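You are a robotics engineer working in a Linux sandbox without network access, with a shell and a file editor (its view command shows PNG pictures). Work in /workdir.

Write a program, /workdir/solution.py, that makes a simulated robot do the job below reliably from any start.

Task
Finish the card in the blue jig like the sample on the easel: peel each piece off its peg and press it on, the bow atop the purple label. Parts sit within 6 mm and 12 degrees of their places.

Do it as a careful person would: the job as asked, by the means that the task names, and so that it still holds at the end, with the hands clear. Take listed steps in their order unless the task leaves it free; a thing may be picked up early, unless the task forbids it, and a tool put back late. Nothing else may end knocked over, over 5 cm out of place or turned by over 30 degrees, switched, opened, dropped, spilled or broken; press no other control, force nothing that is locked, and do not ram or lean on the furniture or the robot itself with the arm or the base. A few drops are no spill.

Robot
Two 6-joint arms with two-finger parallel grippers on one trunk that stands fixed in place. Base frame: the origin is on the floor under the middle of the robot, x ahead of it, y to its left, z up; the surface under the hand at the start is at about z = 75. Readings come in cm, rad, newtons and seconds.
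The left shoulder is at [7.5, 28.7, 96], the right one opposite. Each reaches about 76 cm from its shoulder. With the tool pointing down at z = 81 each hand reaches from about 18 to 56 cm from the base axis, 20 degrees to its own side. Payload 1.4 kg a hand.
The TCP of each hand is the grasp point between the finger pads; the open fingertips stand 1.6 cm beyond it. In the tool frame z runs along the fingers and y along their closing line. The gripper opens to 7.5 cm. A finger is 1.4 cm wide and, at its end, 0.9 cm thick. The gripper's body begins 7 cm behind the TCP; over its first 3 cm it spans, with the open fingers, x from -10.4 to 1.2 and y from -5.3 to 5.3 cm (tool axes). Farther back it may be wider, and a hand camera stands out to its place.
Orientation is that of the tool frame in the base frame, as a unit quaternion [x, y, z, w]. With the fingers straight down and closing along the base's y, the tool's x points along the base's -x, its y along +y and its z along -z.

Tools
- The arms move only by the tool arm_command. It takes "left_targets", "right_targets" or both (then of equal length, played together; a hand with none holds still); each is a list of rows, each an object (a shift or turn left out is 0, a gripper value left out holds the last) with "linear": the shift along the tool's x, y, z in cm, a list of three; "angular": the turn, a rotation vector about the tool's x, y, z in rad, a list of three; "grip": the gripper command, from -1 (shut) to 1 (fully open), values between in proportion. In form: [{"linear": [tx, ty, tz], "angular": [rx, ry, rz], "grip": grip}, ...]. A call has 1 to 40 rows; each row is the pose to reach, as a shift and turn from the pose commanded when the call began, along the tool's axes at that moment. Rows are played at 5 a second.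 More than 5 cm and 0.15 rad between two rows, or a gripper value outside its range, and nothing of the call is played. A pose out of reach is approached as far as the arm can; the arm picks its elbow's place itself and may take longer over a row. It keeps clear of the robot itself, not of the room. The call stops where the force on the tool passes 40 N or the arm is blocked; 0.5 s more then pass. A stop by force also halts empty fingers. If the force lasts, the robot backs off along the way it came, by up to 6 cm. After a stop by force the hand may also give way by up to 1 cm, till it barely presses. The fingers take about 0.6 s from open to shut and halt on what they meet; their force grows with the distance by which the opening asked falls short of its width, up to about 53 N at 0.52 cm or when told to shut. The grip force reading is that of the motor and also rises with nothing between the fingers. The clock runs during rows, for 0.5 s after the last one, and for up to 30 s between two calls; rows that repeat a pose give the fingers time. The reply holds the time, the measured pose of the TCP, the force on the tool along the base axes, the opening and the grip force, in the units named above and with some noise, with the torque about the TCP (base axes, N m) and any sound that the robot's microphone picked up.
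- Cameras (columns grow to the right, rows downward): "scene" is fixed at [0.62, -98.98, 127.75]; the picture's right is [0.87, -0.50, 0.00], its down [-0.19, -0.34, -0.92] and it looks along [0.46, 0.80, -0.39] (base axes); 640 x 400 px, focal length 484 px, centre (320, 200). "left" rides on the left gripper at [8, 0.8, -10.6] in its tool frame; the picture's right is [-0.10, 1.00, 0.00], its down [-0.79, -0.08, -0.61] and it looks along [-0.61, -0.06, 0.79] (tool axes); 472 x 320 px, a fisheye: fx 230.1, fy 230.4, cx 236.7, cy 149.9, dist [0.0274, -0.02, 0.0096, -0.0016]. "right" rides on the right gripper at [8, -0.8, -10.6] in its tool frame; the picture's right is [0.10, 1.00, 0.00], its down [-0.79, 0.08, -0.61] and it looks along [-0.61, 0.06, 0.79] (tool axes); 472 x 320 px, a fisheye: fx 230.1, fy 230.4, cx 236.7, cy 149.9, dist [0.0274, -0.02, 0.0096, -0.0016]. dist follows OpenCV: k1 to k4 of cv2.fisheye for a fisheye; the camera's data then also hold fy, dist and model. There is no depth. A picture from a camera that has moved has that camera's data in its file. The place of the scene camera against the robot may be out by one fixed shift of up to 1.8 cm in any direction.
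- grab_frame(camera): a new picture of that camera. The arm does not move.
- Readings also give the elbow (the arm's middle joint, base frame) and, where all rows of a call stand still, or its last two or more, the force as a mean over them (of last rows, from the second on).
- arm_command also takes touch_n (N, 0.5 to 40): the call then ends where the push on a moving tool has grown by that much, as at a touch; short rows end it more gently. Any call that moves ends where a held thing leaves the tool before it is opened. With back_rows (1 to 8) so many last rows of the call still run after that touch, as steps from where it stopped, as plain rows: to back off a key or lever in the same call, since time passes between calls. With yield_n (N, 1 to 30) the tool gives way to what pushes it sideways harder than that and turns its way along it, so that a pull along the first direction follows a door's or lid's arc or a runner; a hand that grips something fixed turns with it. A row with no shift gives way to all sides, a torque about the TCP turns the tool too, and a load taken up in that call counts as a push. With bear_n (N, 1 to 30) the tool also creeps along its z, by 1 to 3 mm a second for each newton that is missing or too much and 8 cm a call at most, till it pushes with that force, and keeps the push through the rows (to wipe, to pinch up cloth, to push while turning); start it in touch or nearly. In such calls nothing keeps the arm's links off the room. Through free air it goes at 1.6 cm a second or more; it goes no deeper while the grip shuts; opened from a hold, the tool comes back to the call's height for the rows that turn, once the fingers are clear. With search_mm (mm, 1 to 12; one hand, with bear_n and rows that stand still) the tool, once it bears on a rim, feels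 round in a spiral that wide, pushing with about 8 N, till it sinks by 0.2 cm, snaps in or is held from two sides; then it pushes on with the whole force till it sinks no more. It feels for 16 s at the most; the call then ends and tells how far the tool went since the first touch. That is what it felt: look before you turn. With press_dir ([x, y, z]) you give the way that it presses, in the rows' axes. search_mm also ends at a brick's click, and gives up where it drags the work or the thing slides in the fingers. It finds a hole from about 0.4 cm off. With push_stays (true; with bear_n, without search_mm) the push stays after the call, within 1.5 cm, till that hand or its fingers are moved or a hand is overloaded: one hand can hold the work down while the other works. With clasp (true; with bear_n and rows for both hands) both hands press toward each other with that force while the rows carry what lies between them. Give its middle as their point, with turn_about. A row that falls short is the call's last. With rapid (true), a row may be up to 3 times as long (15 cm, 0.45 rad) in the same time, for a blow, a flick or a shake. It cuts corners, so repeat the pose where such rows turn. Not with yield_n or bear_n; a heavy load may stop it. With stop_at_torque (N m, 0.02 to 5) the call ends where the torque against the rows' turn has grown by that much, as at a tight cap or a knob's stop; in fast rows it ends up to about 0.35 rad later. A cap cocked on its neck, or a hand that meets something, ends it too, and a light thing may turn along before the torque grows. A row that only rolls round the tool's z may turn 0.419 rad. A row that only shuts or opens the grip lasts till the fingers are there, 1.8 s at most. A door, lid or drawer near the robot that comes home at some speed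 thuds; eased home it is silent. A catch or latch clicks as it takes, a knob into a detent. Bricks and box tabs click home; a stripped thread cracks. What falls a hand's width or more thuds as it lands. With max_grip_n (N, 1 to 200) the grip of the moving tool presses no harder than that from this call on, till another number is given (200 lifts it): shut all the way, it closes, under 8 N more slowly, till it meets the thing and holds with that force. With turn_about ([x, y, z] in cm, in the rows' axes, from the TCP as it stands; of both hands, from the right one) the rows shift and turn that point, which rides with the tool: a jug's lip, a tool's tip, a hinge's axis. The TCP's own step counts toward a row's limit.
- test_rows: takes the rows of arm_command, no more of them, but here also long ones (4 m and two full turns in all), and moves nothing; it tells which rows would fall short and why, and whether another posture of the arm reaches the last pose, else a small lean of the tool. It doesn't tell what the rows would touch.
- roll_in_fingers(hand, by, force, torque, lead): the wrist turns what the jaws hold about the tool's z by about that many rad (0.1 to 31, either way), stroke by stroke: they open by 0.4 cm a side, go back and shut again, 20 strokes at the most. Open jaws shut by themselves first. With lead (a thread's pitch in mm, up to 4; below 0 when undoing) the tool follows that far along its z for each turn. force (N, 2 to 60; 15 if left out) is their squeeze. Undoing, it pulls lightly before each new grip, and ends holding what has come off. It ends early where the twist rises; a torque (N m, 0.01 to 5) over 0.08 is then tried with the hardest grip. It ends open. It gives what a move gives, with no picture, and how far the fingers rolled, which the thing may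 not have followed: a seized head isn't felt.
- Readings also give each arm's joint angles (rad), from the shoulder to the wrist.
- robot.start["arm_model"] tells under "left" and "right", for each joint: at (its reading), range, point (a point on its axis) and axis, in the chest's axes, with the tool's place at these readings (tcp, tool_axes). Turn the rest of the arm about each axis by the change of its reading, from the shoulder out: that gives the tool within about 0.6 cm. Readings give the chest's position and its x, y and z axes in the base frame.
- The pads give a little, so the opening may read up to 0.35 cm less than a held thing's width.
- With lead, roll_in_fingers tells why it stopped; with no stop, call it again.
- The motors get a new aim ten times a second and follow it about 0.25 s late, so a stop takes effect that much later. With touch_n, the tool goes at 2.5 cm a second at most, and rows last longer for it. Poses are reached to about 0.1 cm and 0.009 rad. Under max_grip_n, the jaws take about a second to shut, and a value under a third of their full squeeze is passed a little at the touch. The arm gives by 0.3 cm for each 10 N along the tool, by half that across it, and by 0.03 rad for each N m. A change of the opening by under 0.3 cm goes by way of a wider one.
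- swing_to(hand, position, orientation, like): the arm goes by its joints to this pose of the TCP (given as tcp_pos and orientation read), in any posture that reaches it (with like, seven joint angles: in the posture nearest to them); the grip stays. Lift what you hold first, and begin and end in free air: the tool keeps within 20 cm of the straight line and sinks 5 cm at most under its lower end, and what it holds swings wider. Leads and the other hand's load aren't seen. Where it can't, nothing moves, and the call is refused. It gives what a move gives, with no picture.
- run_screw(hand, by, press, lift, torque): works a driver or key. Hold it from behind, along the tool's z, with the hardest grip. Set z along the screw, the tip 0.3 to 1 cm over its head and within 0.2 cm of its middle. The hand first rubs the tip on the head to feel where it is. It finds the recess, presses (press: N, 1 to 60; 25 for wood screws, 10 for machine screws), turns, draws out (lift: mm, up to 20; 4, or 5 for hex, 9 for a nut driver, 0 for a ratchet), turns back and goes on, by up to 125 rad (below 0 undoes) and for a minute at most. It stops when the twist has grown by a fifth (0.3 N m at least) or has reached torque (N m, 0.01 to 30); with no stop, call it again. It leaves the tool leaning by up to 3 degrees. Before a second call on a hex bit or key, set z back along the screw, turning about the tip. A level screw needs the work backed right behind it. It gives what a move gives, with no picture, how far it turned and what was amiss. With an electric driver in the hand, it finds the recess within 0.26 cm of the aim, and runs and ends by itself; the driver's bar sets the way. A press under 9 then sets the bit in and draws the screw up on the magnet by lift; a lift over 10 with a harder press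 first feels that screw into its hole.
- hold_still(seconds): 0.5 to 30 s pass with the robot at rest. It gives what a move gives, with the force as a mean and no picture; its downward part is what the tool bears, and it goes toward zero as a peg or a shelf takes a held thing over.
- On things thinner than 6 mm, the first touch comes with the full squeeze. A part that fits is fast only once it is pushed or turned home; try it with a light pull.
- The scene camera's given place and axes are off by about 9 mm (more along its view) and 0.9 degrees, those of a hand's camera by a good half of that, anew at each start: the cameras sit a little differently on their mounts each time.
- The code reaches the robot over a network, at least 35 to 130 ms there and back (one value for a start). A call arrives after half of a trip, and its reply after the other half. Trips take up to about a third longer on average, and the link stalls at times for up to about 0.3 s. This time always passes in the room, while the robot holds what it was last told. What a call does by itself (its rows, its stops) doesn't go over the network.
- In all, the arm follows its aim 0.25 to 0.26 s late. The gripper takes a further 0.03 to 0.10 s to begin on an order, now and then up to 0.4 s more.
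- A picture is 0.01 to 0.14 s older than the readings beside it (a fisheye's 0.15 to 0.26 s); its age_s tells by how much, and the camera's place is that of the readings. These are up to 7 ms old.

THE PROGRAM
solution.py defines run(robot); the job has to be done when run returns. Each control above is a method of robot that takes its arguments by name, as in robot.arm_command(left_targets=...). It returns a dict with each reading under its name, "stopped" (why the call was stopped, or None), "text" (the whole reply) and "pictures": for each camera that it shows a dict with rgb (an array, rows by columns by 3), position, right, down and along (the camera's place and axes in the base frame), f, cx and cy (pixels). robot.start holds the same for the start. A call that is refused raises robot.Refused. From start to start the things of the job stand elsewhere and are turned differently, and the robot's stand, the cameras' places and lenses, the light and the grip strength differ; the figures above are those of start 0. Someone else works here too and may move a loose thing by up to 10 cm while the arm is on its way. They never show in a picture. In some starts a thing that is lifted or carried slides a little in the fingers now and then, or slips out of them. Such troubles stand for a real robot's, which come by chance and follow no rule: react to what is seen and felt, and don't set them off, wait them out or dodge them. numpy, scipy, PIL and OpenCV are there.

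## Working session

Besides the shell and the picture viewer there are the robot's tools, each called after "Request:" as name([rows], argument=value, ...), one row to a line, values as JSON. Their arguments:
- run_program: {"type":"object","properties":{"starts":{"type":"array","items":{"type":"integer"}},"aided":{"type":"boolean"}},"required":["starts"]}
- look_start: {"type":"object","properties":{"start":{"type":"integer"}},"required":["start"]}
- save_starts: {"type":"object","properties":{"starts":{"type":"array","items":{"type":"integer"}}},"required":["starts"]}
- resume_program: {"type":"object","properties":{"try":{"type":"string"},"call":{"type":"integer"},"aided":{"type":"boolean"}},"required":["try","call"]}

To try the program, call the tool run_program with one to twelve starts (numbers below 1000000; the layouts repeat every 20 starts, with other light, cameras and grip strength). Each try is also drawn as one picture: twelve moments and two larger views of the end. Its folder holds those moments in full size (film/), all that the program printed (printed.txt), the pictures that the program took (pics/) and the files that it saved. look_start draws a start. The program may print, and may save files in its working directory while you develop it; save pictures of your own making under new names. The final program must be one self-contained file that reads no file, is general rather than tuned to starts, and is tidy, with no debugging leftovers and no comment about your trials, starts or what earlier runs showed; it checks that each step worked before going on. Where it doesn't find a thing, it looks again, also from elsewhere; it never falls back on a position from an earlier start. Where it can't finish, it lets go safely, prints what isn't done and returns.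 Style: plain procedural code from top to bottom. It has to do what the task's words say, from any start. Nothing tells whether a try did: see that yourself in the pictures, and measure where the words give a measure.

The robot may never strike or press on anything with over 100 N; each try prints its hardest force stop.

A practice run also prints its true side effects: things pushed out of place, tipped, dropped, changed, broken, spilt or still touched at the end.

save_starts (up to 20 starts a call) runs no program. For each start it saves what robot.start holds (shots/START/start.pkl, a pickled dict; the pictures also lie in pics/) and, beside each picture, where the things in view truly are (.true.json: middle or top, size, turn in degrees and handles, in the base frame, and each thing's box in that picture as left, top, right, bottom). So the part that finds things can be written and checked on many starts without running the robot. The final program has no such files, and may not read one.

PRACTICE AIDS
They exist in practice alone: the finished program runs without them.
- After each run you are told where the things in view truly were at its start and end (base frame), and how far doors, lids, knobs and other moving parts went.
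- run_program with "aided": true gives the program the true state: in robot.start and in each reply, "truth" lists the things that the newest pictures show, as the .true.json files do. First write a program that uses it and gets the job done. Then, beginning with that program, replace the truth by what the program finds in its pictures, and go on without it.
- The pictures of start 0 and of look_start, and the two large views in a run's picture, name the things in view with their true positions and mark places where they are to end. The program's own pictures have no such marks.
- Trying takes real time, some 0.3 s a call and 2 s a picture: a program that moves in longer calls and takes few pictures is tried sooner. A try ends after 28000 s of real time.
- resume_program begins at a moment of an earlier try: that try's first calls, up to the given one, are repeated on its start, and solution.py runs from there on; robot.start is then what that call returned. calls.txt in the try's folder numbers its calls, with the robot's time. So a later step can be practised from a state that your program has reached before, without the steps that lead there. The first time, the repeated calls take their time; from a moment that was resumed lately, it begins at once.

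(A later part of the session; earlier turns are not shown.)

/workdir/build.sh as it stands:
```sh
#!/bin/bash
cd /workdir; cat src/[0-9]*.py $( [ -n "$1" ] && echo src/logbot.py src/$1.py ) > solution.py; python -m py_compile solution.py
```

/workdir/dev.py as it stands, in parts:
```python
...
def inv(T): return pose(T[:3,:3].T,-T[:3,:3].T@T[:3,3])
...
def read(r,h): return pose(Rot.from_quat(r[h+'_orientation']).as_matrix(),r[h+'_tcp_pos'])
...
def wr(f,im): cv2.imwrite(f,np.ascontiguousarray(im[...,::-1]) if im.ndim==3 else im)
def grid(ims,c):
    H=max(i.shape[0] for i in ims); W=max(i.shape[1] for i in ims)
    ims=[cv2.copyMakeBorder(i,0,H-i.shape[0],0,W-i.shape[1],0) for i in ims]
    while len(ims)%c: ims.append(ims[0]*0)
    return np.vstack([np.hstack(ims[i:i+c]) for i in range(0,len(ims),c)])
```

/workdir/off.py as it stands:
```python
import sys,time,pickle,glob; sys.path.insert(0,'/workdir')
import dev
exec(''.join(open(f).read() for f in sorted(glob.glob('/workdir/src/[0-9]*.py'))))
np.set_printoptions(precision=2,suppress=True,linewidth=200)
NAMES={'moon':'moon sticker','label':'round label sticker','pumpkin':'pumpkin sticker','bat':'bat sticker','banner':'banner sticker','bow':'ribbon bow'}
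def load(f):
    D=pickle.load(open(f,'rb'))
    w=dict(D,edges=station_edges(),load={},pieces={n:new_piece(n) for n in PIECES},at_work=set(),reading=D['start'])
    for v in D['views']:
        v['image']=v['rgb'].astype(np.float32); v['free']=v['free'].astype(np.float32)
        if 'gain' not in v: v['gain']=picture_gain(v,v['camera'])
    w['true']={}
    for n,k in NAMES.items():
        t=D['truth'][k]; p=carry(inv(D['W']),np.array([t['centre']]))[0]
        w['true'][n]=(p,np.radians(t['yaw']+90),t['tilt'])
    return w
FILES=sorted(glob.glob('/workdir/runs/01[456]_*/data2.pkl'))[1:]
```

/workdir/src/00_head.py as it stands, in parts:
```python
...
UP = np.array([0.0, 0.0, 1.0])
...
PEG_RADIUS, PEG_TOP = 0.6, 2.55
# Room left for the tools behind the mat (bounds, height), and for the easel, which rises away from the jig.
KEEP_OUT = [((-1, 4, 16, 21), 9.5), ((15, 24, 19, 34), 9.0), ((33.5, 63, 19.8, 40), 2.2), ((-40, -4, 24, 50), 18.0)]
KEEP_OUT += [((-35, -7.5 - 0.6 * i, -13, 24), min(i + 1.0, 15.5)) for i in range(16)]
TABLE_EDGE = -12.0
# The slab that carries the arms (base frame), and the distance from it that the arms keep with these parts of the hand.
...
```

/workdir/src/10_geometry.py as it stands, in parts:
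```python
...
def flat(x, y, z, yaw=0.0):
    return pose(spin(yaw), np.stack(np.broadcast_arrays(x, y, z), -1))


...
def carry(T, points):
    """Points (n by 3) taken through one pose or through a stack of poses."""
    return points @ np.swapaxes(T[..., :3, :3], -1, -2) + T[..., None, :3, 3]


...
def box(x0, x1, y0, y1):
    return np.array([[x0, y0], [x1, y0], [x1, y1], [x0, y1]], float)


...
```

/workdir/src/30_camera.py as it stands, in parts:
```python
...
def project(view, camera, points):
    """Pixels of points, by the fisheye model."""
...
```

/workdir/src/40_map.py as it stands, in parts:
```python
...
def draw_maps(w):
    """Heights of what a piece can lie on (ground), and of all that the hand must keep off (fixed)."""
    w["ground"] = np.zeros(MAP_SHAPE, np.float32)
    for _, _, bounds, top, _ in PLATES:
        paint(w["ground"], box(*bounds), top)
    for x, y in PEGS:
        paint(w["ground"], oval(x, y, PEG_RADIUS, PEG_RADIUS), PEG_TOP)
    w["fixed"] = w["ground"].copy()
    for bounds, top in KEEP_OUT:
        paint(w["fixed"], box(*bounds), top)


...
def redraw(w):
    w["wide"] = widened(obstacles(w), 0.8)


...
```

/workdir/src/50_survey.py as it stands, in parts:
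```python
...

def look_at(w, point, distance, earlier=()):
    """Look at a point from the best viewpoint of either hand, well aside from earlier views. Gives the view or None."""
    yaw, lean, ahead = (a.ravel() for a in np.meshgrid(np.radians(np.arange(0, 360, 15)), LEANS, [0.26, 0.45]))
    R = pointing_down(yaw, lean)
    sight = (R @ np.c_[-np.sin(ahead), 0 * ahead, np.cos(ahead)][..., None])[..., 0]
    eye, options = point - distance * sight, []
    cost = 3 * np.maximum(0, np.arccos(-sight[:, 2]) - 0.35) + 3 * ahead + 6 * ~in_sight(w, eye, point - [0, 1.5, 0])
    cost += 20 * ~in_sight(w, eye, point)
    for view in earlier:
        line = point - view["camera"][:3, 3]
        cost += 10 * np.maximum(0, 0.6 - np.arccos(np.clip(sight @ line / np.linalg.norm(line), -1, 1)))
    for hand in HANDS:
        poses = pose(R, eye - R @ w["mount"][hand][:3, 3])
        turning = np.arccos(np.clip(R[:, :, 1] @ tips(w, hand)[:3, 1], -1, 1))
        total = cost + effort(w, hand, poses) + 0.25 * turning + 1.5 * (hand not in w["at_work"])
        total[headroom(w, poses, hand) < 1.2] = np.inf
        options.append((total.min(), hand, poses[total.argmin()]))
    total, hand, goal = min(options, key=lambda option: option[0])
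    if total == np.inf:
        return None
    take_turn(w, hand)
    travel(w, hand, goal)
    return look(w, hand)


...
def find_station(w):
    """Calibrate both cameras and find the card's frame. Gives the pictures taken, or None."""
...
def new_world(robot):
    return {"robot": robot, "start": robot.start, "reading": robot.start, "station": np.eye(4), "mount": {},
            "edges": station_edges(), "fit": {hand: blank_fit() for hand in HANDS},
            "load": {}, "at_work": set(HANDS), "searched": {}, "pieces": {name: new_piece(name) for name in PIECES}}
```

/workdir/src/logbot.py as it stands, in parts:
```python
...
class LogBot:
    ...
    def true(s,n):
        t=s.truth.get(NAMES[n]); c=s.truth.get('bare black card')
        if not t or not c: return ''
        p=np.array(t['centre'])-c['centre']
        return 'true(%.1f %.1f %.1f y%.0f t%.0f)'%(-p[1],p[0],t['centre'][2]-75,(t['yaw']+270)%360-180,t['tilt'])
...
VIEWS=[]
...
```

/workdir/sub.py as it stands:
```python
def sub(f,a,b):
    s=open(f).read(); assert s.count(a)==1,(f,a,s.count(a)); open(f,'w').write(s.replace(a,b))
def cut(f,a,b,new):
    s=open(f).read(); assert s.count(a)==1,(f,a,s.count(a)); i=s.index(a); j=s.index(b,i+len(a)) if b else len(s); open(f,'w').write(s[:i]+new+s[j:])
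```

```bash
cd /workdir && grep -E "^    #" runs/019_start2/log.txt | awk '{split($0,a,"-> \\("); split(a[2],b," "); if (b[1]<6 && b[1]!="") print}' | sed -n '18,60p' | cut -c1-130; python - <<'E'
import json
for s in range(20):
    T={}
    for c in ['scene','left','right']:
        for t in json.load(open(f'/workdir/shots/{s}/pics/000_{c}.true.json'))['things']: T[t['name']]=t
    c=T['bare black card']['centre']; e=T['sample easel']; print(s,round(c[1]-e['centre'][1],1),round(e['centre'][0]-c[0],1),e['yaw']+90,e['size'],end=' | ')
E
```

```text
    #93 l n8 [-0.03 -0.01  1.01] touch=4 -> (-2.85 -3.02 1.66 y-90 t0) F [-3 -2  1] gap 0.04 0.0 stopped in row 3 (left hand): the
    #94 l n8 [-0.03 -0.01  0.95] touch=8 -> (-2.86 -3.16 1.18 y-90 t0) F [-3  0  1] gap 0.04 0.1 stopped in row 7 (left hand): the
    #95 l n20 [] bear_=15 -> (-2.87 -3.16 1.09 y-90 t1) F [ 2 -1 17] gap 0.04 0.2  
    #96 l n7 [ 0.14 -0.01 -3.19] -> (-2.83 -3.17 3.56 y-90 t0) F [ 0  1 -3] gap 0.04 0.0  
    #97 l n2 [] max_g=200 -> (-2.86 -3.14 3.69 y-90 t0) F [1 0 0] gap 7.47 0.0  
    #199 l n17 [-5.22 33.54  1.79] -> (0.41 -4.81 2.96 y-0 t17) F [ 2  0 -2] gap 1.51 13.9  
    #202 l n4 [0.23 0.14 1.15] -> (0.32 -4.91 2.08 y1 t16) F [1 0 1] gap 1.51 15.3  
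    #205 l n3 [ 0.21 -0.04  0.51] -> (0.33 -4.90 1.47 y0 t16) F [-2  0  1] gap 1.51 14.7  
    #206 l n7 [ 0.24 -0.06  0.8 ] touch=4 -> (0.35 -4.84 1.05 y0 t16) F [2 0 1] gap 1.51 14.6 stopped in row 6 (left hand): the fo
    #207 l n2 [-0.04  0.01 -0.14] -> (0.36 -4.79 1.16 y0 t16) F [ 0  0 -2] gap 1.51 14.7  
    #208 l n2 [] max_g=200 -> (0.35 -4.84 1.16 y0 t16) F [ 1  0 -2] gap 2.33 0.1  
    #209 l n7 [-0.91  0.21 -3.08] -> (0.35 -4.80 4.31 y0 t16) F [ 0 -1 -2] gap 2.33 0.0  
    #210 l n2 [] max_g=200 -> (0.38 -4.78 4.45 y0 t16) F [ 1  0 -1] gap 7.48 0.1  
    #211 l n6 [-2.36 -0.77 -1.62] -> (-1.18 -3.97 6.44 y0 t0) F [ 1  0 -2] gap 7.48 0.0  
    #214 l n19 [ 3.87 -0.99 -0.59] -> (3.32 -3.40 7.08 y-105 t15) F [ 3 -1 -1] gap 7.48 0.0  
    #217 l n6 [2.01 0.93 2.82] -> (2.01 -4.59 3.79 y-105 t0) F [-1  0  1] gap 7.48 0.1  
    #220 l n2 [] max_g=10 -> (2.07 -4.54 3.76 y-105 t1) F [0 0 0] gap 0.03 0.1  
    #221 l n4 [0.15 0.13 1.56] -> (1.85 -4.70 2.29 y-105 t0) F [ 0 -1  1] gap 0.03 0.1  
    #222 l n2 [-0.03 -0.03  0.49] -> (1.90 -4.68 1.77 y-105 t0) F [ 0 -1  2] gap 0.03 0.0  
    #223 l n9 [-0.05  0.    1.08] touch=4 -> (1.90 -4.82 1.40 y-105 t0) F [ 3 -1 -1] gap 0.03 0.1 stopped in row 4 (left hand): th
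    #224 l n6 [-0.03  0.    0.7 ] touch=8 -> (1.90 -4.68 1.18 y-105 t0) F [1 0 1] gap 0.03 0.0 stopped in row 5 (left hand): the f
    #225 l n20 [] bear_=15 -> (1.89 -4.74 1.02 y-105 t0) F [ 2 -1 17] gap 0.03 0.0  
    #226 l n7 [ 0.15 -0.01 -3.21] -> (1.93 -4.61 3.71 y-105 t0) F [ 2 -1 -3] gap 0.03 0.0  
    #227 l n2 [] max_g=200 -> (1.90 -4.72 3.71 y-105 t0) F [ 0  0 -1] gap 7.46 0.0  
    #249 l n17 [ 4.42  7.23 -1.9 ] -> (2.05 -1.88 3.24 y-90 t11) F [-4  0  1] gap 4.68 14.4  
    #252 l n4 [-0.04  0.15  1.11] -> (2.12 -1.88 2.33 y-91 t11) F [1 0 1] gap 4.68 14.9  
    #255 l n3 [-0.15  0.01  0.51] -> (1.99 -1.87 1.79 y-91 t12) F [0 0 1] gap 4.68 14.6  
    #256 l n8 [-0.22  0.01  0.91] touch=4 -> (1.98 -1.90 1.59 y-91 t12) F [ 0  0 -1] gap 4.68 14.1 stopped in row 3 (left hand): t
    #257 l n6 [-0.17  0.01  0.7 ] touch=8 -> (1.97 -1.91 1.03 y-91 t11) F [0 1 4] gap 4.68 14.6  
    #258 l n2 [ 0.08 -0.   -0.34] -> (1.95 -1.84 1.15 y-91 t11) F [-2  1  1] gap 4.68 14.8  
    #259 l n2 [] max_g=200 -> (2.04 -1.84 1.21 y-91 t11) F [-1  0  1] gap 5.46 0.0  
    #260 l n7 [ 0.76 -0.06 -3.11] -> (1.99 -1.90 4.34 y-91 t12) F [ 0  0 -1] gap 5.46 0.0  
    #261 l n2 [] max_g=200 -> (1.97 -1.91 4.38 y-91 t11) F [ 3 -1 -1] gap 7.45 0.1  
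    #262 l n7 [-4.28 -0.62 -2.04] -> (2.92 2.46 5.40 y-90 t15) F [-4  1  1] gap 7.45 0.1  
    #265 l n11 [ 3.56 -0.37  0.02] -> (3.04 -0.30 6.63 y-90 t14) F [ 3  0 -1] gap 7.45 0.1  
    #268 l n11 [-3.08  0.25  1.83] -> (3.04 2.35 5.31 y-90 t15) F [-4  0  1] gap 7.45 0.2  
    #271 l n11 [ 3.53 -0.16  0.04] -> (2.87 -0.40 6.49 y-90 t14) F [ 3 -1 -1] gap 7.45 0.1  
    #274 l n11 [-3.2   0.12  1.73] -> (3.06 2.60 5.26 y-90 t15) F [-5  0  1] gap 7.45 0.0  
    #277 l n11 [ 3.75 -0.16  0.11] -> (2.91 -0.53 6.50 y-90 t15) F [ 4  0 -1] gap 7.45 0.2  
    #280 l n11 [-3.25  0.17  1.76] -> (2.97 2.49 5.26 y-90 t15) F [-5  0  0] gap 7.45 0.0  
    #283 l n11 [ 3.63 -0.24  0.08] -> (2.98 -0.45 6.45 y-90 t15) F [2 1 0] gap 7.45 0.0  
    #286 l n11 [-3.19  0.19  1.77] -> (3.05 2.47 5.13 y-90 t15) F [-4  1  1] gap 7.45 0.0  
    #289 l n11 [ 3.66 -0.16 -0.07] -> (3.01 -0.37 6.61 y-90 t15) F [ 3  0 -1] gap 7.45 0.1  
0 -18.0 12.7 14.0 [13.0, 12.2, 14.9] | 1 -16.9 1.8 10.0 [13.0, 12.2, 14.9] | 2 -15.5 5.9 -1.0 [13.0, 12.2, 14.9] | 3 -18.3 -0.7 19.0 [13.0, 12.2, 14.9] | 4 -20.1 0.9 -7.0 [13.0, 12.2, 14.9] | 5 -17.9 9.8 -34.0 [13.0, 12.2, 14.9] | 6 -19.0 -2.9 -3.0 [13.0, 12.2, 14.9] | 7 -15.7 0.6 -2.0 [13.0, 12.2, 14.9] | 8 -19.1 -0.7 -2.0 [13.0, 12.2, 14.9] | 9 -17.1 11.1 -16.0 [13.0, 12.2, 14.9] | 10 -16.8 9.0 -19.0 [13.0, 12.2, 14.9] | 11 -19.9 7.3 17.0 [13.0, 12.2, 14.9] | 12 -16.8 9.6 -34.0 [13.0, 12.2, 14.9] | 13 -17.2 7.9 -8.0 [13.0, 12.2, 14.9] | 14 -15.3 8.7 -21.0 [13.0, 12.2, 14.9] | 15 -16.2 5.3 7.0 [13.0, 12.2, 14.9] | 16 -19.7 -1.8 -15.0 [13.0, 12.2, 14.9] | 17 -14.8 -1.6 4.0 [13.0, 12.2, 14.9] | 18 -16.8 2.3 -1.0 [13.0, 12.2, 14.9] | 19 -15.8 10.3 -4.0 [13.0, 12.2, 14.9] | 
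```

```bash
cd /workdir && ls runs/019_start2/film runs/019_start2/pics | head -30; python - <<'E'
import cv2,glob,dev
fs=sorted(glob.glob('runs/019_start2/film/*.png'))
cv2.imwrite('v/a.png',dev.grid([cv2.imread(f)[120:,:330] for f in fs[5:11]],3))
E
```

```text
runs/019_start2/film:
00_0s.png
01_45s.png
02_86s.png
03_117s.png
04_148s.png
05_210s.png
06_267s.png
07_371s.png
08_461s.png
09_567s.png
10_781s.png
11_850s.png

runs/019_start2/pics:
000_left.json
000_left.png
000_right.json
000_right.png
000_scene.json
000_scene.png
003_left.json
003_left.png
007_left.json
007_left.png
010_right.json
010_right.png
014_right.json
014_right.png
019_left.json
```

View /workdir/v/a.png

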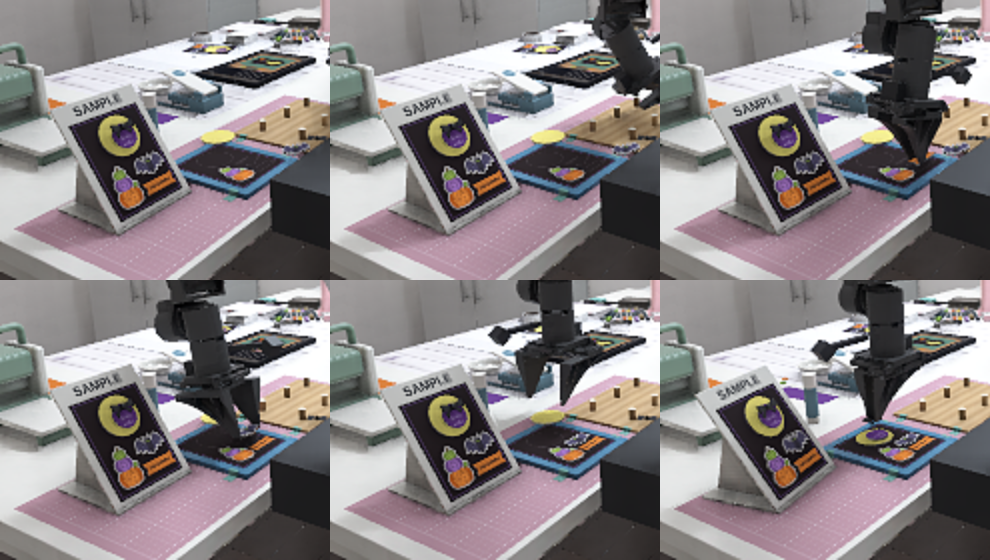

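```bash
cd /workdir && grep -E "^    #" runs/019_start2/log.txt | awk '{split($0,a,"-> \\("); split(a[2],b," "); n=substr($1,2)+0; if (n>322 && n<446 && b[1]<6 && $3!="n2") print n, a[2]}' | cut -c1-40 | tr '\n' ';'; cat > /tmp/f.py <<'E'
exec(open('/workdir/off.py').read())
ims=[]
for f in [FILES[i] for i in (0,1,4,6)]:
    w=load(f); t=w['truth']['sample easel']; E=inv(w['W'])@flat(*t['centre'][:2],75,np.radians(t['yaw']))
    for i in (0,2,3):
        v=w['views'][i]; im=cv2.resize(v['rgb'],None,fx=2,fy=2,interpolation=cv2.INTER_CUBIC)
        for z in (0,14.9):
            b=box(-6.5,6.5,-6.1,6.1); P=np.concatenate([a+(c-a)*np.linspace(0,1,20)[:,None] for a,c in zip(b,np.roll(b,-1,0))])
            px=project(v,v['camera'],carry(E,np.c_[P,0*P[:,0]+z]))*2+.5; cv2.polylines(im,[px.round().astype(np.int32)],True,(255,0,0) if z else (0,255,0))
        ims.append(im[:480,:480])
dev.wr('v/a.png',dev.grid(ims,3)[::1])
E
python /tmp/f.py; python -c "
import cv2; i=cv2.imread('/workdir/v/a.png'); cv2.imwrite('/workdir/v/a.png',cv2.resize(i,None,fx=.75,fy=.75,interpolation=cv2.INTER_AREA))"
```

```text
323 0.10 3.20 2.92 y-84 t1) F [ 1  0 -1];326 0.20 3.47 2.03 y-84 t1) F [ 3  0 -1];329 0.15 3.32 1.43 y-84 t1) F [-4  0  0];330 0.07 3.34 0.80 y-84 t1) F [-2  0  0];333 0.21 3.26 4.10 y-84 t1) F [ 0  0 -2];341 -1.19 6.33 6.27 y-45 t1) F [-2  0  0;344 1.97 3.22 6.64 y-150 t15) F [ 4  0 -;347 0.29 3.50 3.87 y-91 t0) F [-4  0  1];351 0.15 3.18 2.26 y-90 t0) F [-1 -1  2];353 0.17 3.35 1.37 y-90 t0) F [ 1  0 -1];354 0.17 3.37 1.18 y-90 t0) F [2 0 2] ga;355 0.22 3.28 1.01 y-90 t0) F [ 2  0 17];356 0.17 3.35 3.43 y-90 t0) F [ 1  0 -1];378 0.58 2.77 3.51 y-147 t13) F [-2  1  ;381 0.23 2.77 2.40 y-145 t14) F [1 0 1] ;385 0.38 2.78 1.54 y-147 t14) F [ 1  0 -;388 0.42 2.81 4.83 y-147 t14)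 F [-1  0 -;390 4.79 4.19 6.22 y-150 t15) F [-4  2  ;393 2.19 2.82 6.88 y-150 t15) F [ 3 -1 -;396 0.54 3.03 3.97 y-90 t0) F [-4  0  0];400 0.33 2.84 2.31 y-90 t0) F [1 0 1] ga;402 0.35 3.05 1.62 y-90 t0) F [-1  0  1];403 0.34 3.00 1.58 y-90 t0) F [ 3 -1  1];404 0.37 2.91 1.40 y-90 t0) F [ 1  0 16];405 0.37 2.91 3.65 y-90 t0) F [2 0 0] ga;430 0.62 3.79 3.61 y-179 t0) F [ 1 -1 -2;433 0.52 3.97 2.78 y-178 t0) F [-3  1  0;436 0.64 3.97 2.24 y180 t0) F [-1  1  0];437 0.60 3.95 1.66 y180 t0) F [0 0 2] ga;440 0.69 4.00 5.03 y180 t0) F [ 0  0 -2];442 5.65 2.89 4.80 y180 t30) F [-3  2  1;445 2.01 2.88 7.32 y-180 t14) F [4 0 0] ;
```

View /workdir/v/a.png

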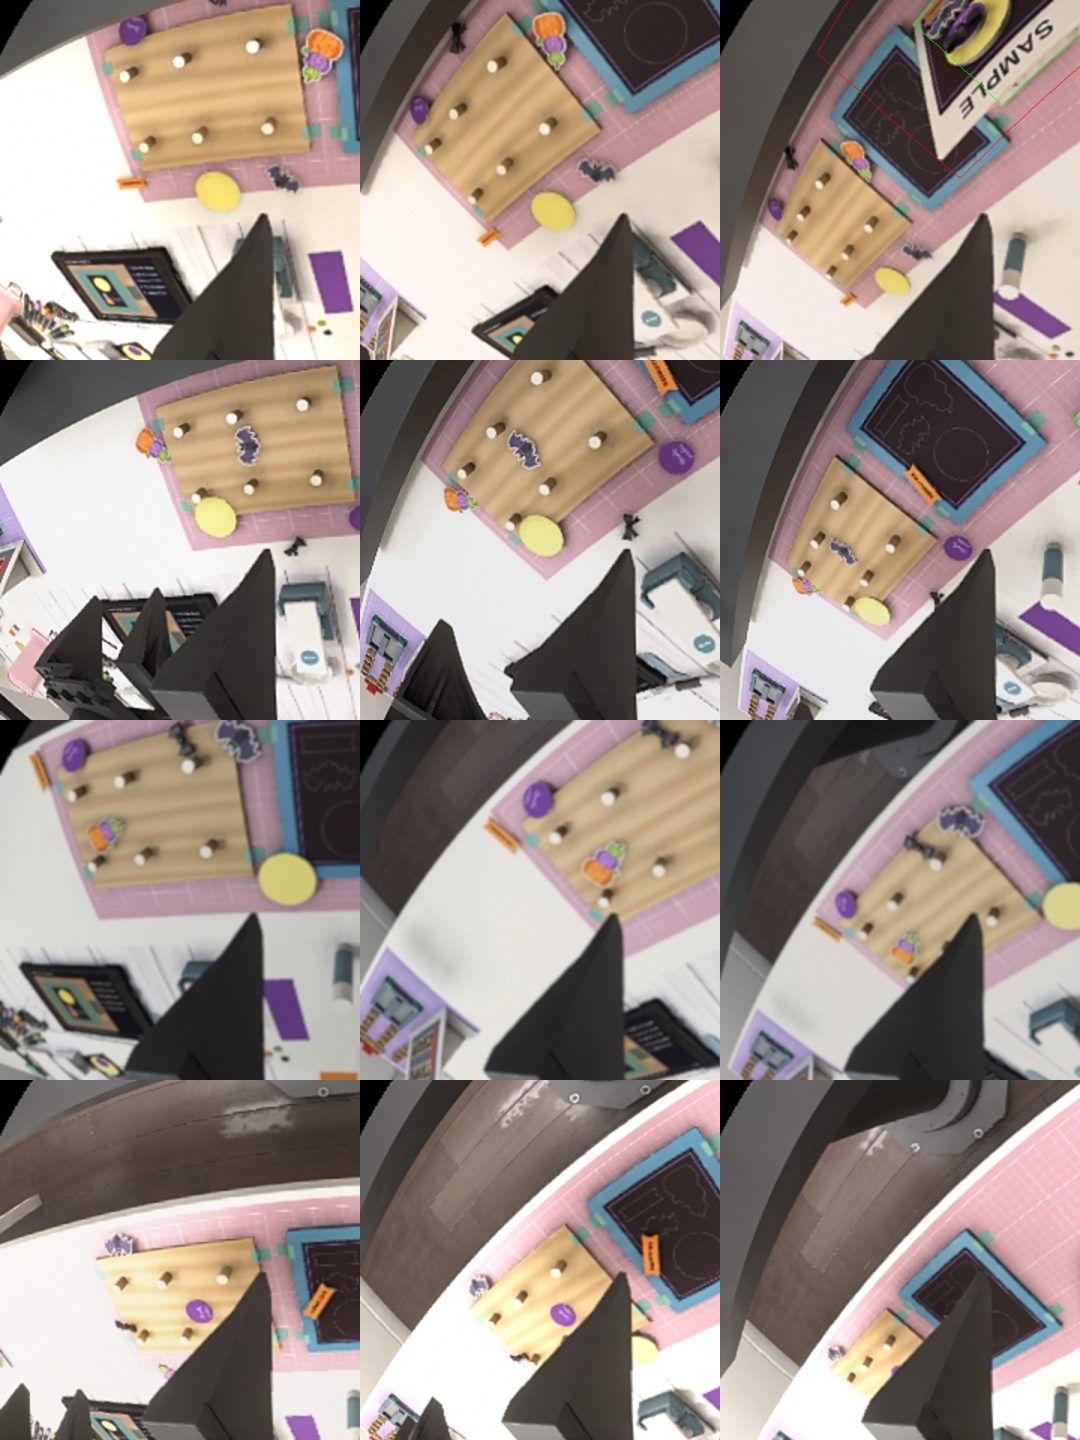

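```bash
cd /workdir && python - <<'E'
from sub import *
import numpy as np
print(np.load('easelL.npy'))
f='src/00_head.py'
cut(f,'# Room left for the tools','TABLE_EDGE','''# Room left for the tools behind the mat (bounds, height), and for the easel until its place is known.
KEEP_OUT = [((-1, 4, 16, 21), 9.5), ((15, 24, 19, 34), 9.0), ((33.5, 63, 19.8, 40), 2.2), ((-40, -4, 24, 50), 18.0)]
EASEL_ROOM = ((-30, -7, -11, 22), 15.3)
''')
f='src/40_map.py'
sub(f,'in KEEP_OUT:','in KEEP_OUT + [EASEL_ROOM]:')
f='src/50_survey.py'
sub(f,'def look_at(w, point, distance, earlier=()):','def look_at(w, point, distance, earlier=(), way=-UP):')
sub(f,'np.arccos(-sight[:, 2])','np.arccos(sight @ way)')
E
cat > src/collect.py <<'E'
def run(robot):
    w=new_world(robot); find_station(w); draw_maps(w); redraw(w); views=[]
    for _ in range(2):
        v=look_at(w,np.array([-15,4,7.]),24,views,np.array([-.45,.35,-.82])); views.append(v)
    t=w['robot'].truth; c=t['bare black card']['centre']
    pickle.dump(dict(views=VIEWS,truth=t,W=flat(c[0],c[1],75,-np.pi/2),**{k:w[k] for k in ('station','mount','fit')},start={k:v for k,v in robot.start.items() if k!='pictures'}),open('easel.pkl','wb'))
E
./build.sh collect
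```

```text
[[ 9.99981461e-01 -2.71024816e-03  5.45266364e-03 -1.17969835e-02]
 [ 6.01693443e-03  5.77262899e-01 -8.16536186e-01 -1.32021073e+00]
 [-9.34604720e-04  8.16553856e-01  5.77268504e-01 -1.21938257e+00]
 [ 0.00000000e+00  0.00000000e+00  0.00000000e+00  1.00000000e+00]]
```

Request:
run_program(starts=[0,5,14,16,17], aided=true)

```text
start 0: the program ran to its end; ended at 45 s after 19 calls; force stops 0; side effects: none; picture: runs/020_start0/film.png
truly, at the start (base frame, cm): moon sticker middle [34.2, -12.7, 75.8], turned -134.0 degrees; round label sticker middle [37.0, 6.2, 75.2], turned -177.0 degrees; pumpkin sticker middle [23.4, -18.6, 75.2], turned -50.0 degrees; bat sticker middle [25.8, -5.7, 75.8], turned 173.0 degrees; banner sticker middle [28.9, 10.4, 76.0], turned -11.0 degrees; ribbon bow middle [40.5, -3.1, 75.4], turned 134.0 degrees; bare black card middle [26.5, 16.0, 75.7], turned -90.0 degrees; glue stick cap middle [45.0, 14.5, 82.8], turned 90.0 degrees; punch lever middle [52.8, -3.5, 80.4], turned to -0.0 degrees (shut 0.0, open 17.0); circle punch middle [53.0, -3.5, 77.3], turned 90.0 degrees; glue stick middle [45.0, 14.5, 79.0], turned 90.0 degrees; sample easel middle [39.2, 34.0, 82.5], turned -76.0 degrees; tablet middle [56.5, -32.4, 75.8], turned 90.0 degrees; purple card strip middle [57.0, 5.5, 75.0], turned 93.0 degrees; burnisher middle [63.0, -17.1, 75.2], turned 90.0 degrees; button dish middle [65.5, -6.0, 76.2], turned 90.0 degrees
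truly, at the end (base frame, cm): moon sticker middle [34.2, -12.7, 75.8], turned -134.0 degrees; round label sticker middle [37.0, 6.2, 75.2], turned -177.0 degrees; pumpkin sticker middle [23.4, -18.6, 75.2], turned -50.0 degrees; bat sticker middle [25.8, -5.7, 75.8], turned 173.0 degrees; banner sticker middle [28.9, 10.4, 76.0], turned -11.0 degrees; ribbon bow middle [40.5, -3.1, 75.4], turned 134.0 degrees; sample easel middle [39.2, 34.0, 82.5], turned -76.0 degrees; bare black card middle [26.5, 16.0, 75.7], turned -90.0 degrees; glue stick cap middle [45.0, 14.5, 82.8], turned 90.0 degrees; glue stick middle [45.0, 14.5, 79.0], turned 90.0 degrees; tablet middle [56.5, -32.4, 75.8], turned 90.0 degrees; purple card strip middle [57.0, 5.5, 75.0], turned 93.0 degrees; bare acrylic block middle [59.9, -52.1, 75.9], turned 130.0 degrees; punch lever middle [52.8, -3.5, 80.4], turned to -0.0 degrees (shut 0.0, open 17.0); circle punch middle [53.0, -3.5, 77.3], turned 90.0 degrees; press crank middle [71.0, 35.9, 88.2], turned to 0.0 degrees (shut 0.0, open 1440.0)
truly, parts that move: punch lever turns from 0 (shut) to 17 (open) degrees: -0 at the start, -0 to -0 on the way, -0 at the end; press crank turns from 0 (shut) to 1440 (open) degrees: 0 at the start, 0 to 0 on the way, 0 at the end; tablet power key slides from 0 (shut) to 2 (open) mm: -0 at the start, -0 to -0 on the way, -0 at the end

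start 5: the program ran to its end; ended at 43 s after 20 calls; force stops 0; side effects: none; picture: runs/020_start5/film.png
truly, at the start (base frame, cm): moon sticker middle [52.3, -9.3, 75.5], turned 25.0 degrees; round label sticker middle [42.3, -13.5, 75.8], turned -176.0 degrees; pumpkin sticker middle [54.7, -23.3, 75.2], turned 123.0 degrees; bat sticker middle [32.0, -21.6, 75.5], turned -97.0 degrees; banner sticker middle [41.8, 1.5, 76.0], turned -34.0 degrees; ribbon bow middle [44.3, -26.2, 76.0], turned 74.0 degrees; bare black card middle [41.5, 6.0, 75.7], turned -90.0 degrees; sample easel middle [51.3, 23.9, 82.5], turned -124.0 degrees; glue stick cap middle [60.0, 4.5, 82.8], turned 90.0 degrees; punch lever middle [67.8, -13.5, 80.4], turned to -0.0 degrees (shut 0.0, open 17.0); circle punch middle [68.0, -13.5, 77.3], turned 90.0 degrees; glue stick middle [60.0, 4.5, 79.0], turned 90.0 degrees
truly, at the end (base frame, cm): moon sticker middle [52.3, -9.3, 75.5], turned 25.0 degrees; round label sticker middle [42.3, -13.5, 75.8], turned -176.0 degrees; pumpkin sticker middle [54.7, -23.3, 75.2], turned 123.0 degrees; bat sticker middle [32.0, -21.6, 75.5], turned -97.0 degrees; banner sticker middle [41.8, 1.5, 76.0], turned -34.0 degrees; ribbon bow middle [44.3, -26.2, 76.0], turned 74.0 degrees; sample easel middle [51.3, 23.9, 82.5], turned -124.0 degrees; bare black card middle [41.5, 6.0, 75.7], turned -90.0 degrees; glue stick cap middle [60.0, 4.5, 82.8], turned 90.0 degrees; glue stick middle [60.0, 4.5, 79.0], turned 90.0 degrees; purple card strip middle [72.0, -4.5, 75.0], turned 93.0 degrees; punch lever middle [67.8, -13.5, 80.4], turned to -0.0 degrees (shut 0.0, open 17.0); circle punch middle [68.0, -13.5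, 77.3], turned 90.0 degrees; press crank middle [86.0, 25.9, 88.2], turned to 0.0 degrees (shut 0.0, open 1440.0); embossing press middle [86.0, 16.0, 83.4], turned 90.0 degrees; steel roller middle [86.0, 16.0, 80.5], turned to 0.0 degrees (shut -10.0, open 1100.0)
truly, parts that move: punch lever turns from 0 (shut) to 17 (open) degrees: -0 at the start, -0 to -0 on the way, -0 at the end; press crank turns from 0 (shut) to 1440 (open) degrees: 0 at the start, 0 to 0 on the way, 0 at the end; tablet power key slides from 0 (shut) to 2 (open) mm: -0 at the start, -0 to -0 on the way, -0 at the end; steel roller turns from -10 (shut) to 1100 (open) degrees: 0 at the start, 0 to 0 on the way, 0 at the end

start 14: the program ran to its end; ended at 43 s after 19 calls; force stops 0; side effects: none; picture: runs/020_start14/film.png
truly, at the start (base frame, cm): moon sticker middle [43.6, 0.6, 75.2], turned -123.0 degrees; round label sticker middle [27.8, 0.0, 75.8], turned -150.0 degrees; pumpkin sticker middle [22.2, -15.5, 75.6], turned 36.0 degrees; bat sticker middle [42.0, -16.6, 75.2], turned -78.0 degrees; banner sticker middle [26.5, -7.4, 75.8], turned -170.0 degrees; ribbon bow middle [34.4, -4.8, 76.0], turned -17.0 degrees; bare black card middle [31.5, 11.0, 75.7], turned -90.0 degrees; glue stick cap middle [50.0, 9.5, 82.8], turned 90.0 degrees; sample easel middle [40.2, 26.3, 82.5], turned -111.0 degrees; glue stick middle [50.0, 9.5, 79.0], turned 90.0 degrees; punch lever middle [57.8, -8.5, 80.4], turned to -0.0 degrees (shut 0.0, open 17.0); circle punch middle [58.0, -8.5, 77.3], turned 90.0 degrees; tablet middle [61.5, -37.4, 75.8], turned 90.0 degrees; purple card strip middle [62.0, 0.5, 75.0], turned 93.0 degrees; burnisher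 middle [68.0, -22.1, 75.2], turned 90.0 degrees; button dish middle [70.5, -11.0, 76.2], turned 90.0 degrees
truly, at the end (base frame, cm): moon sticker middle [43.6, 0.6, 75.2], turned -123.0 degrees; round label sticker middle [27.8, 0.0, 75.8], turned -150.0 degrees; pumpkin sticker middle [22.2, -15.5, 75.6], turned 36.0 degrees; bat sticker middle [42.0, -16.6, 75.2], turned -78.0 degrees; banner sticker middle [26.5, -7.4, 75.8], turned -170.0 degrees; ribbon bow middle [34.4, -4.8, 76.0], turned -17.0 degrees; sample easel middle [40.2, 26.3, 82.5], turned -111.0 degrees; glue stick cap middle [50.0, 9.5, 82.8], turned 90.0 degrees; bare black card middle [31.5, 11.0, 75.7], turned -90.0 degrees; glue stick middle [50.0, 9.5, 79.0], turned 90.0 degrees; tablet middle [61.5, -37.4, 75.8], turned 90.0 degrees; purple card strip middle [62.0, 0.5, 75.0], turned 93.0 degrees; press crank middle [76.0, 30.9, 88.2], turned to 0.0 degrees (shut 0.0, open 1440.0); punch lever middle [57.8, -8.5, 80.4], turned to -0.0 degrees (shut 0.0, open 17.0); circle punch middle [58.0, -8.5, 77.3], turned 90.0 degrees; embossing press middle [76.0, 21.0, 83.4], turned 90.0 degrees
truly, parts that move: punch lever turns from 0 (shut) to 17 (open) degrees: -0 at the start, -0 to -0 on the way, -0 at the end; press crank turns from 0 (shut) to 1440 (open) degrees: 0 at the start, 0 to 0 on the way, 0 at the end; tablet power key slides from 0 (shut) to 2 (open) mm: -0 at the start, -0 to -0 on the way, -0 at the end

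start 16: the program ran to its end; ended at 45 s after 19 calls; force stops 0; side effects: none; picture: runs/020_start16/film.png
truly, at the start (base frame, cm): moon sticker middle [60.3, -7.5, 75.2], turned 83.0 degrees; round label sticker middle [42.5, 4.8, 75.8], turned -137.0 degrees; pumpkin sticker middle [53.1, 11.3, 76.0], turned -9.0 degrees; bat sticker middle [38.3, -19.8, 75.2], turned -6.0 degrees; banner sticker middle [53.8, -16.1, 75.8], turned -167.0 degrees; ribbon bow middle [35.6, -6.7, 75.4], turned 70.0 degrees; bare black card middle [46.5, 16.0, 75.7], turned -90.0 degrees; sample easel middle [44.7, 35.7, 82.5], turned -105.0 degrees; glue stick cap middle [65.0, 14.5, 82.8], turned 90.0 degrees; glue stick middle [65.0, 14.5, 79.0], turned 90.0 degrees
truly, at the end (base frame, cm): moon sticker middle [60.3, -7.5, 75.2], turned 83.0 degrees; round label sticker middle [42.5, 4.8, 75.8], turned -137.0 degrees; pumpkin sticker middle [53.1, 11.3, 76.0], turned -9.0 degrees; bat sticker middle [38.3, -19.8, 75.2], turned -6.0 degrees; banner sticker middle [53.8, -16.1, 75.8], turned -167.0 degrees; ribbon bow middle [35.6, -6.7, 75.4], turned 70.0 degrees; sample easel middle [44.7, 35.7, 82.5], turned -105.0 degrees; bare black card middle [46.5, 16.0, 75.7], turned -90.0 degrees; glue stick cap middle [65.0, 14.5, 82.8], turned 90.0 degrees; glue stick middle [65.0, 14.5, 79.0], turned 90.0 degrees; purple card strip middle [77.0, 5.5, 75.0], turned 93.0 degrees; punch lever middle [72.8, -3.5, 80.4], turned to -0.0 degrees (shut 0.0, open 17.0); circle punch middle [73.0, -3.5, 77.3], turned 90.0 degrees; press crank middle [91.0, 35.9, 88.2], turned to 0.0 degrees (shut 0.0, open 1440.0); embossing press middle [91.0, 26.0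, 83.4], turned 90.0 degrees; steel roller middle [91.0, 26.0, 80.5], turned to 0.0 degrees (shut -10.0, open 1100.0)
truly, parts that move: punch lever turns from 0 (shut) to 17 (open) degrees: -0 at the start, -0 to -0 on the way, -0 at the end; press crank turns from 0 (shut) to 1440 (open) degrees: 0 at the start, 0 to 0 on the way, 0 at the end; steel roller turns from -10 (shut) to 1100 (open) degrees: 0 at the start, 0 to 0 on the way, 0 at the end

start 17: the program ran to its end; ended at 45 s after 19 calls; force stops 0; side effects: none; picture: runs/020_start17/film.png
truly, at the start (base frame, cm): moon sticker middle [38.8, -12.0, 75.2], turned 23.0 degrees; round label sticker middle [17.4, -16.8, 75.6], turned -122.0 degrees; pumpkin sticker middle [24.3, 2.5, 75.6], turned -121.0 degrees; bat sticker middle [38.0, -3.4, 75.2], turned 40.0 degrees; banner sticker middle [36.0, -24.4, 75.2], turned -93.0 degrees; ribbon bow middle [16.1, -5.8, 75.4], turned 131.0 degrees; bare black card middle [26.5, 11.0, 75.7], turned -90.0 degrees; glue stick cap middle [45.0, 9.5, 82.8], turned 90.0 degrees; glue stick middle [45.0, 9.5, 79.0], turned 90.0 degrees; sample easel middle [24.9, 25.8, 82.5], turned -86.0 degrees; punch lever middle [52.8, -8.5, 80.4], turned to -0.0 degrees (shut 0.0, open 17.0); tablet middle [56.5, -37.4, 75.8], turned 90.0 degrees; circle punch middle [53.0, -8.5, 77.3], turned 90.0 degrees; purple card strip middle [57.0, 0.5, 75.0], turned 93.0 degrees; burnisher middle [63.0, -22.1, 75.2], turned 90.0 degrees
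truly, at the end (base frame, cm): moon sticker middle [38.8, -12.0, 75.2], turned 23.0 degrees; round label sticker middle [17.4, -16.8, 75.6], turned -122.0 degrees; pumpkin sticker middle [24.3, 2.5, 75.6], turned -121.0 degrees; bat sticker middle [38.0, -3.4, 75.2], turned 40.0 degrees; banner sticker middle [36.0, -24.4, 75.2], turned -93.0 degrees; ribbon bow middle [16.1, -5.8, 75.4], turned 131.0 degrees; sample easel middle [24.9, 25.8, 82.5], turned -86.0 degrees; bare black card middle [26.5, 11.0, 75.7], turned -90.0 degrees; glue stick cap middle [45.0, 9.5, 82.8], turned 90.0 degrees; glue stick middle [45.0, 9.5, 79.0], turned 90.0 degrees; tablet middle [56.5, -37.4, 75.8], turned 90.0 degrees; purple card strip middle [57.0, 0.5, 75.0], turned 93.0 degrees; punch lever middle [52.8, -8.5, 80.4], turned to -0.0 degrees (shut 0.0, open 17.0); circle punch middle [53.0, -8.5, 77.3], turned 90.0 degrees; bare acrylic block middle [59.9, -57.1, 75.9], turned 130.0 degrees; press crank middle [71.0, 30.9, 88.2], turned to 0.0 degrees (shut 0.0, open 1440.0)
truly, parts that move: punch lever turns from 0 (shut) to 17 (open) degrees: -0 at the start, -0 to -0 on the way, -0 at the end; steel roller turns from -10 (shut) to 1100 (open) degrees: 0 at the start, 0 to 0 on the way, 0 at the end; press crank turns from 0 (shut) to 1440 (open) degrees: 0 at the start, 0 to 0 on the way, 0 at the end; tablet power key slides from 0 (shut) to 2 (open) mm: -0 at the start, -0 to -0 on the way, -0 at the end
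```

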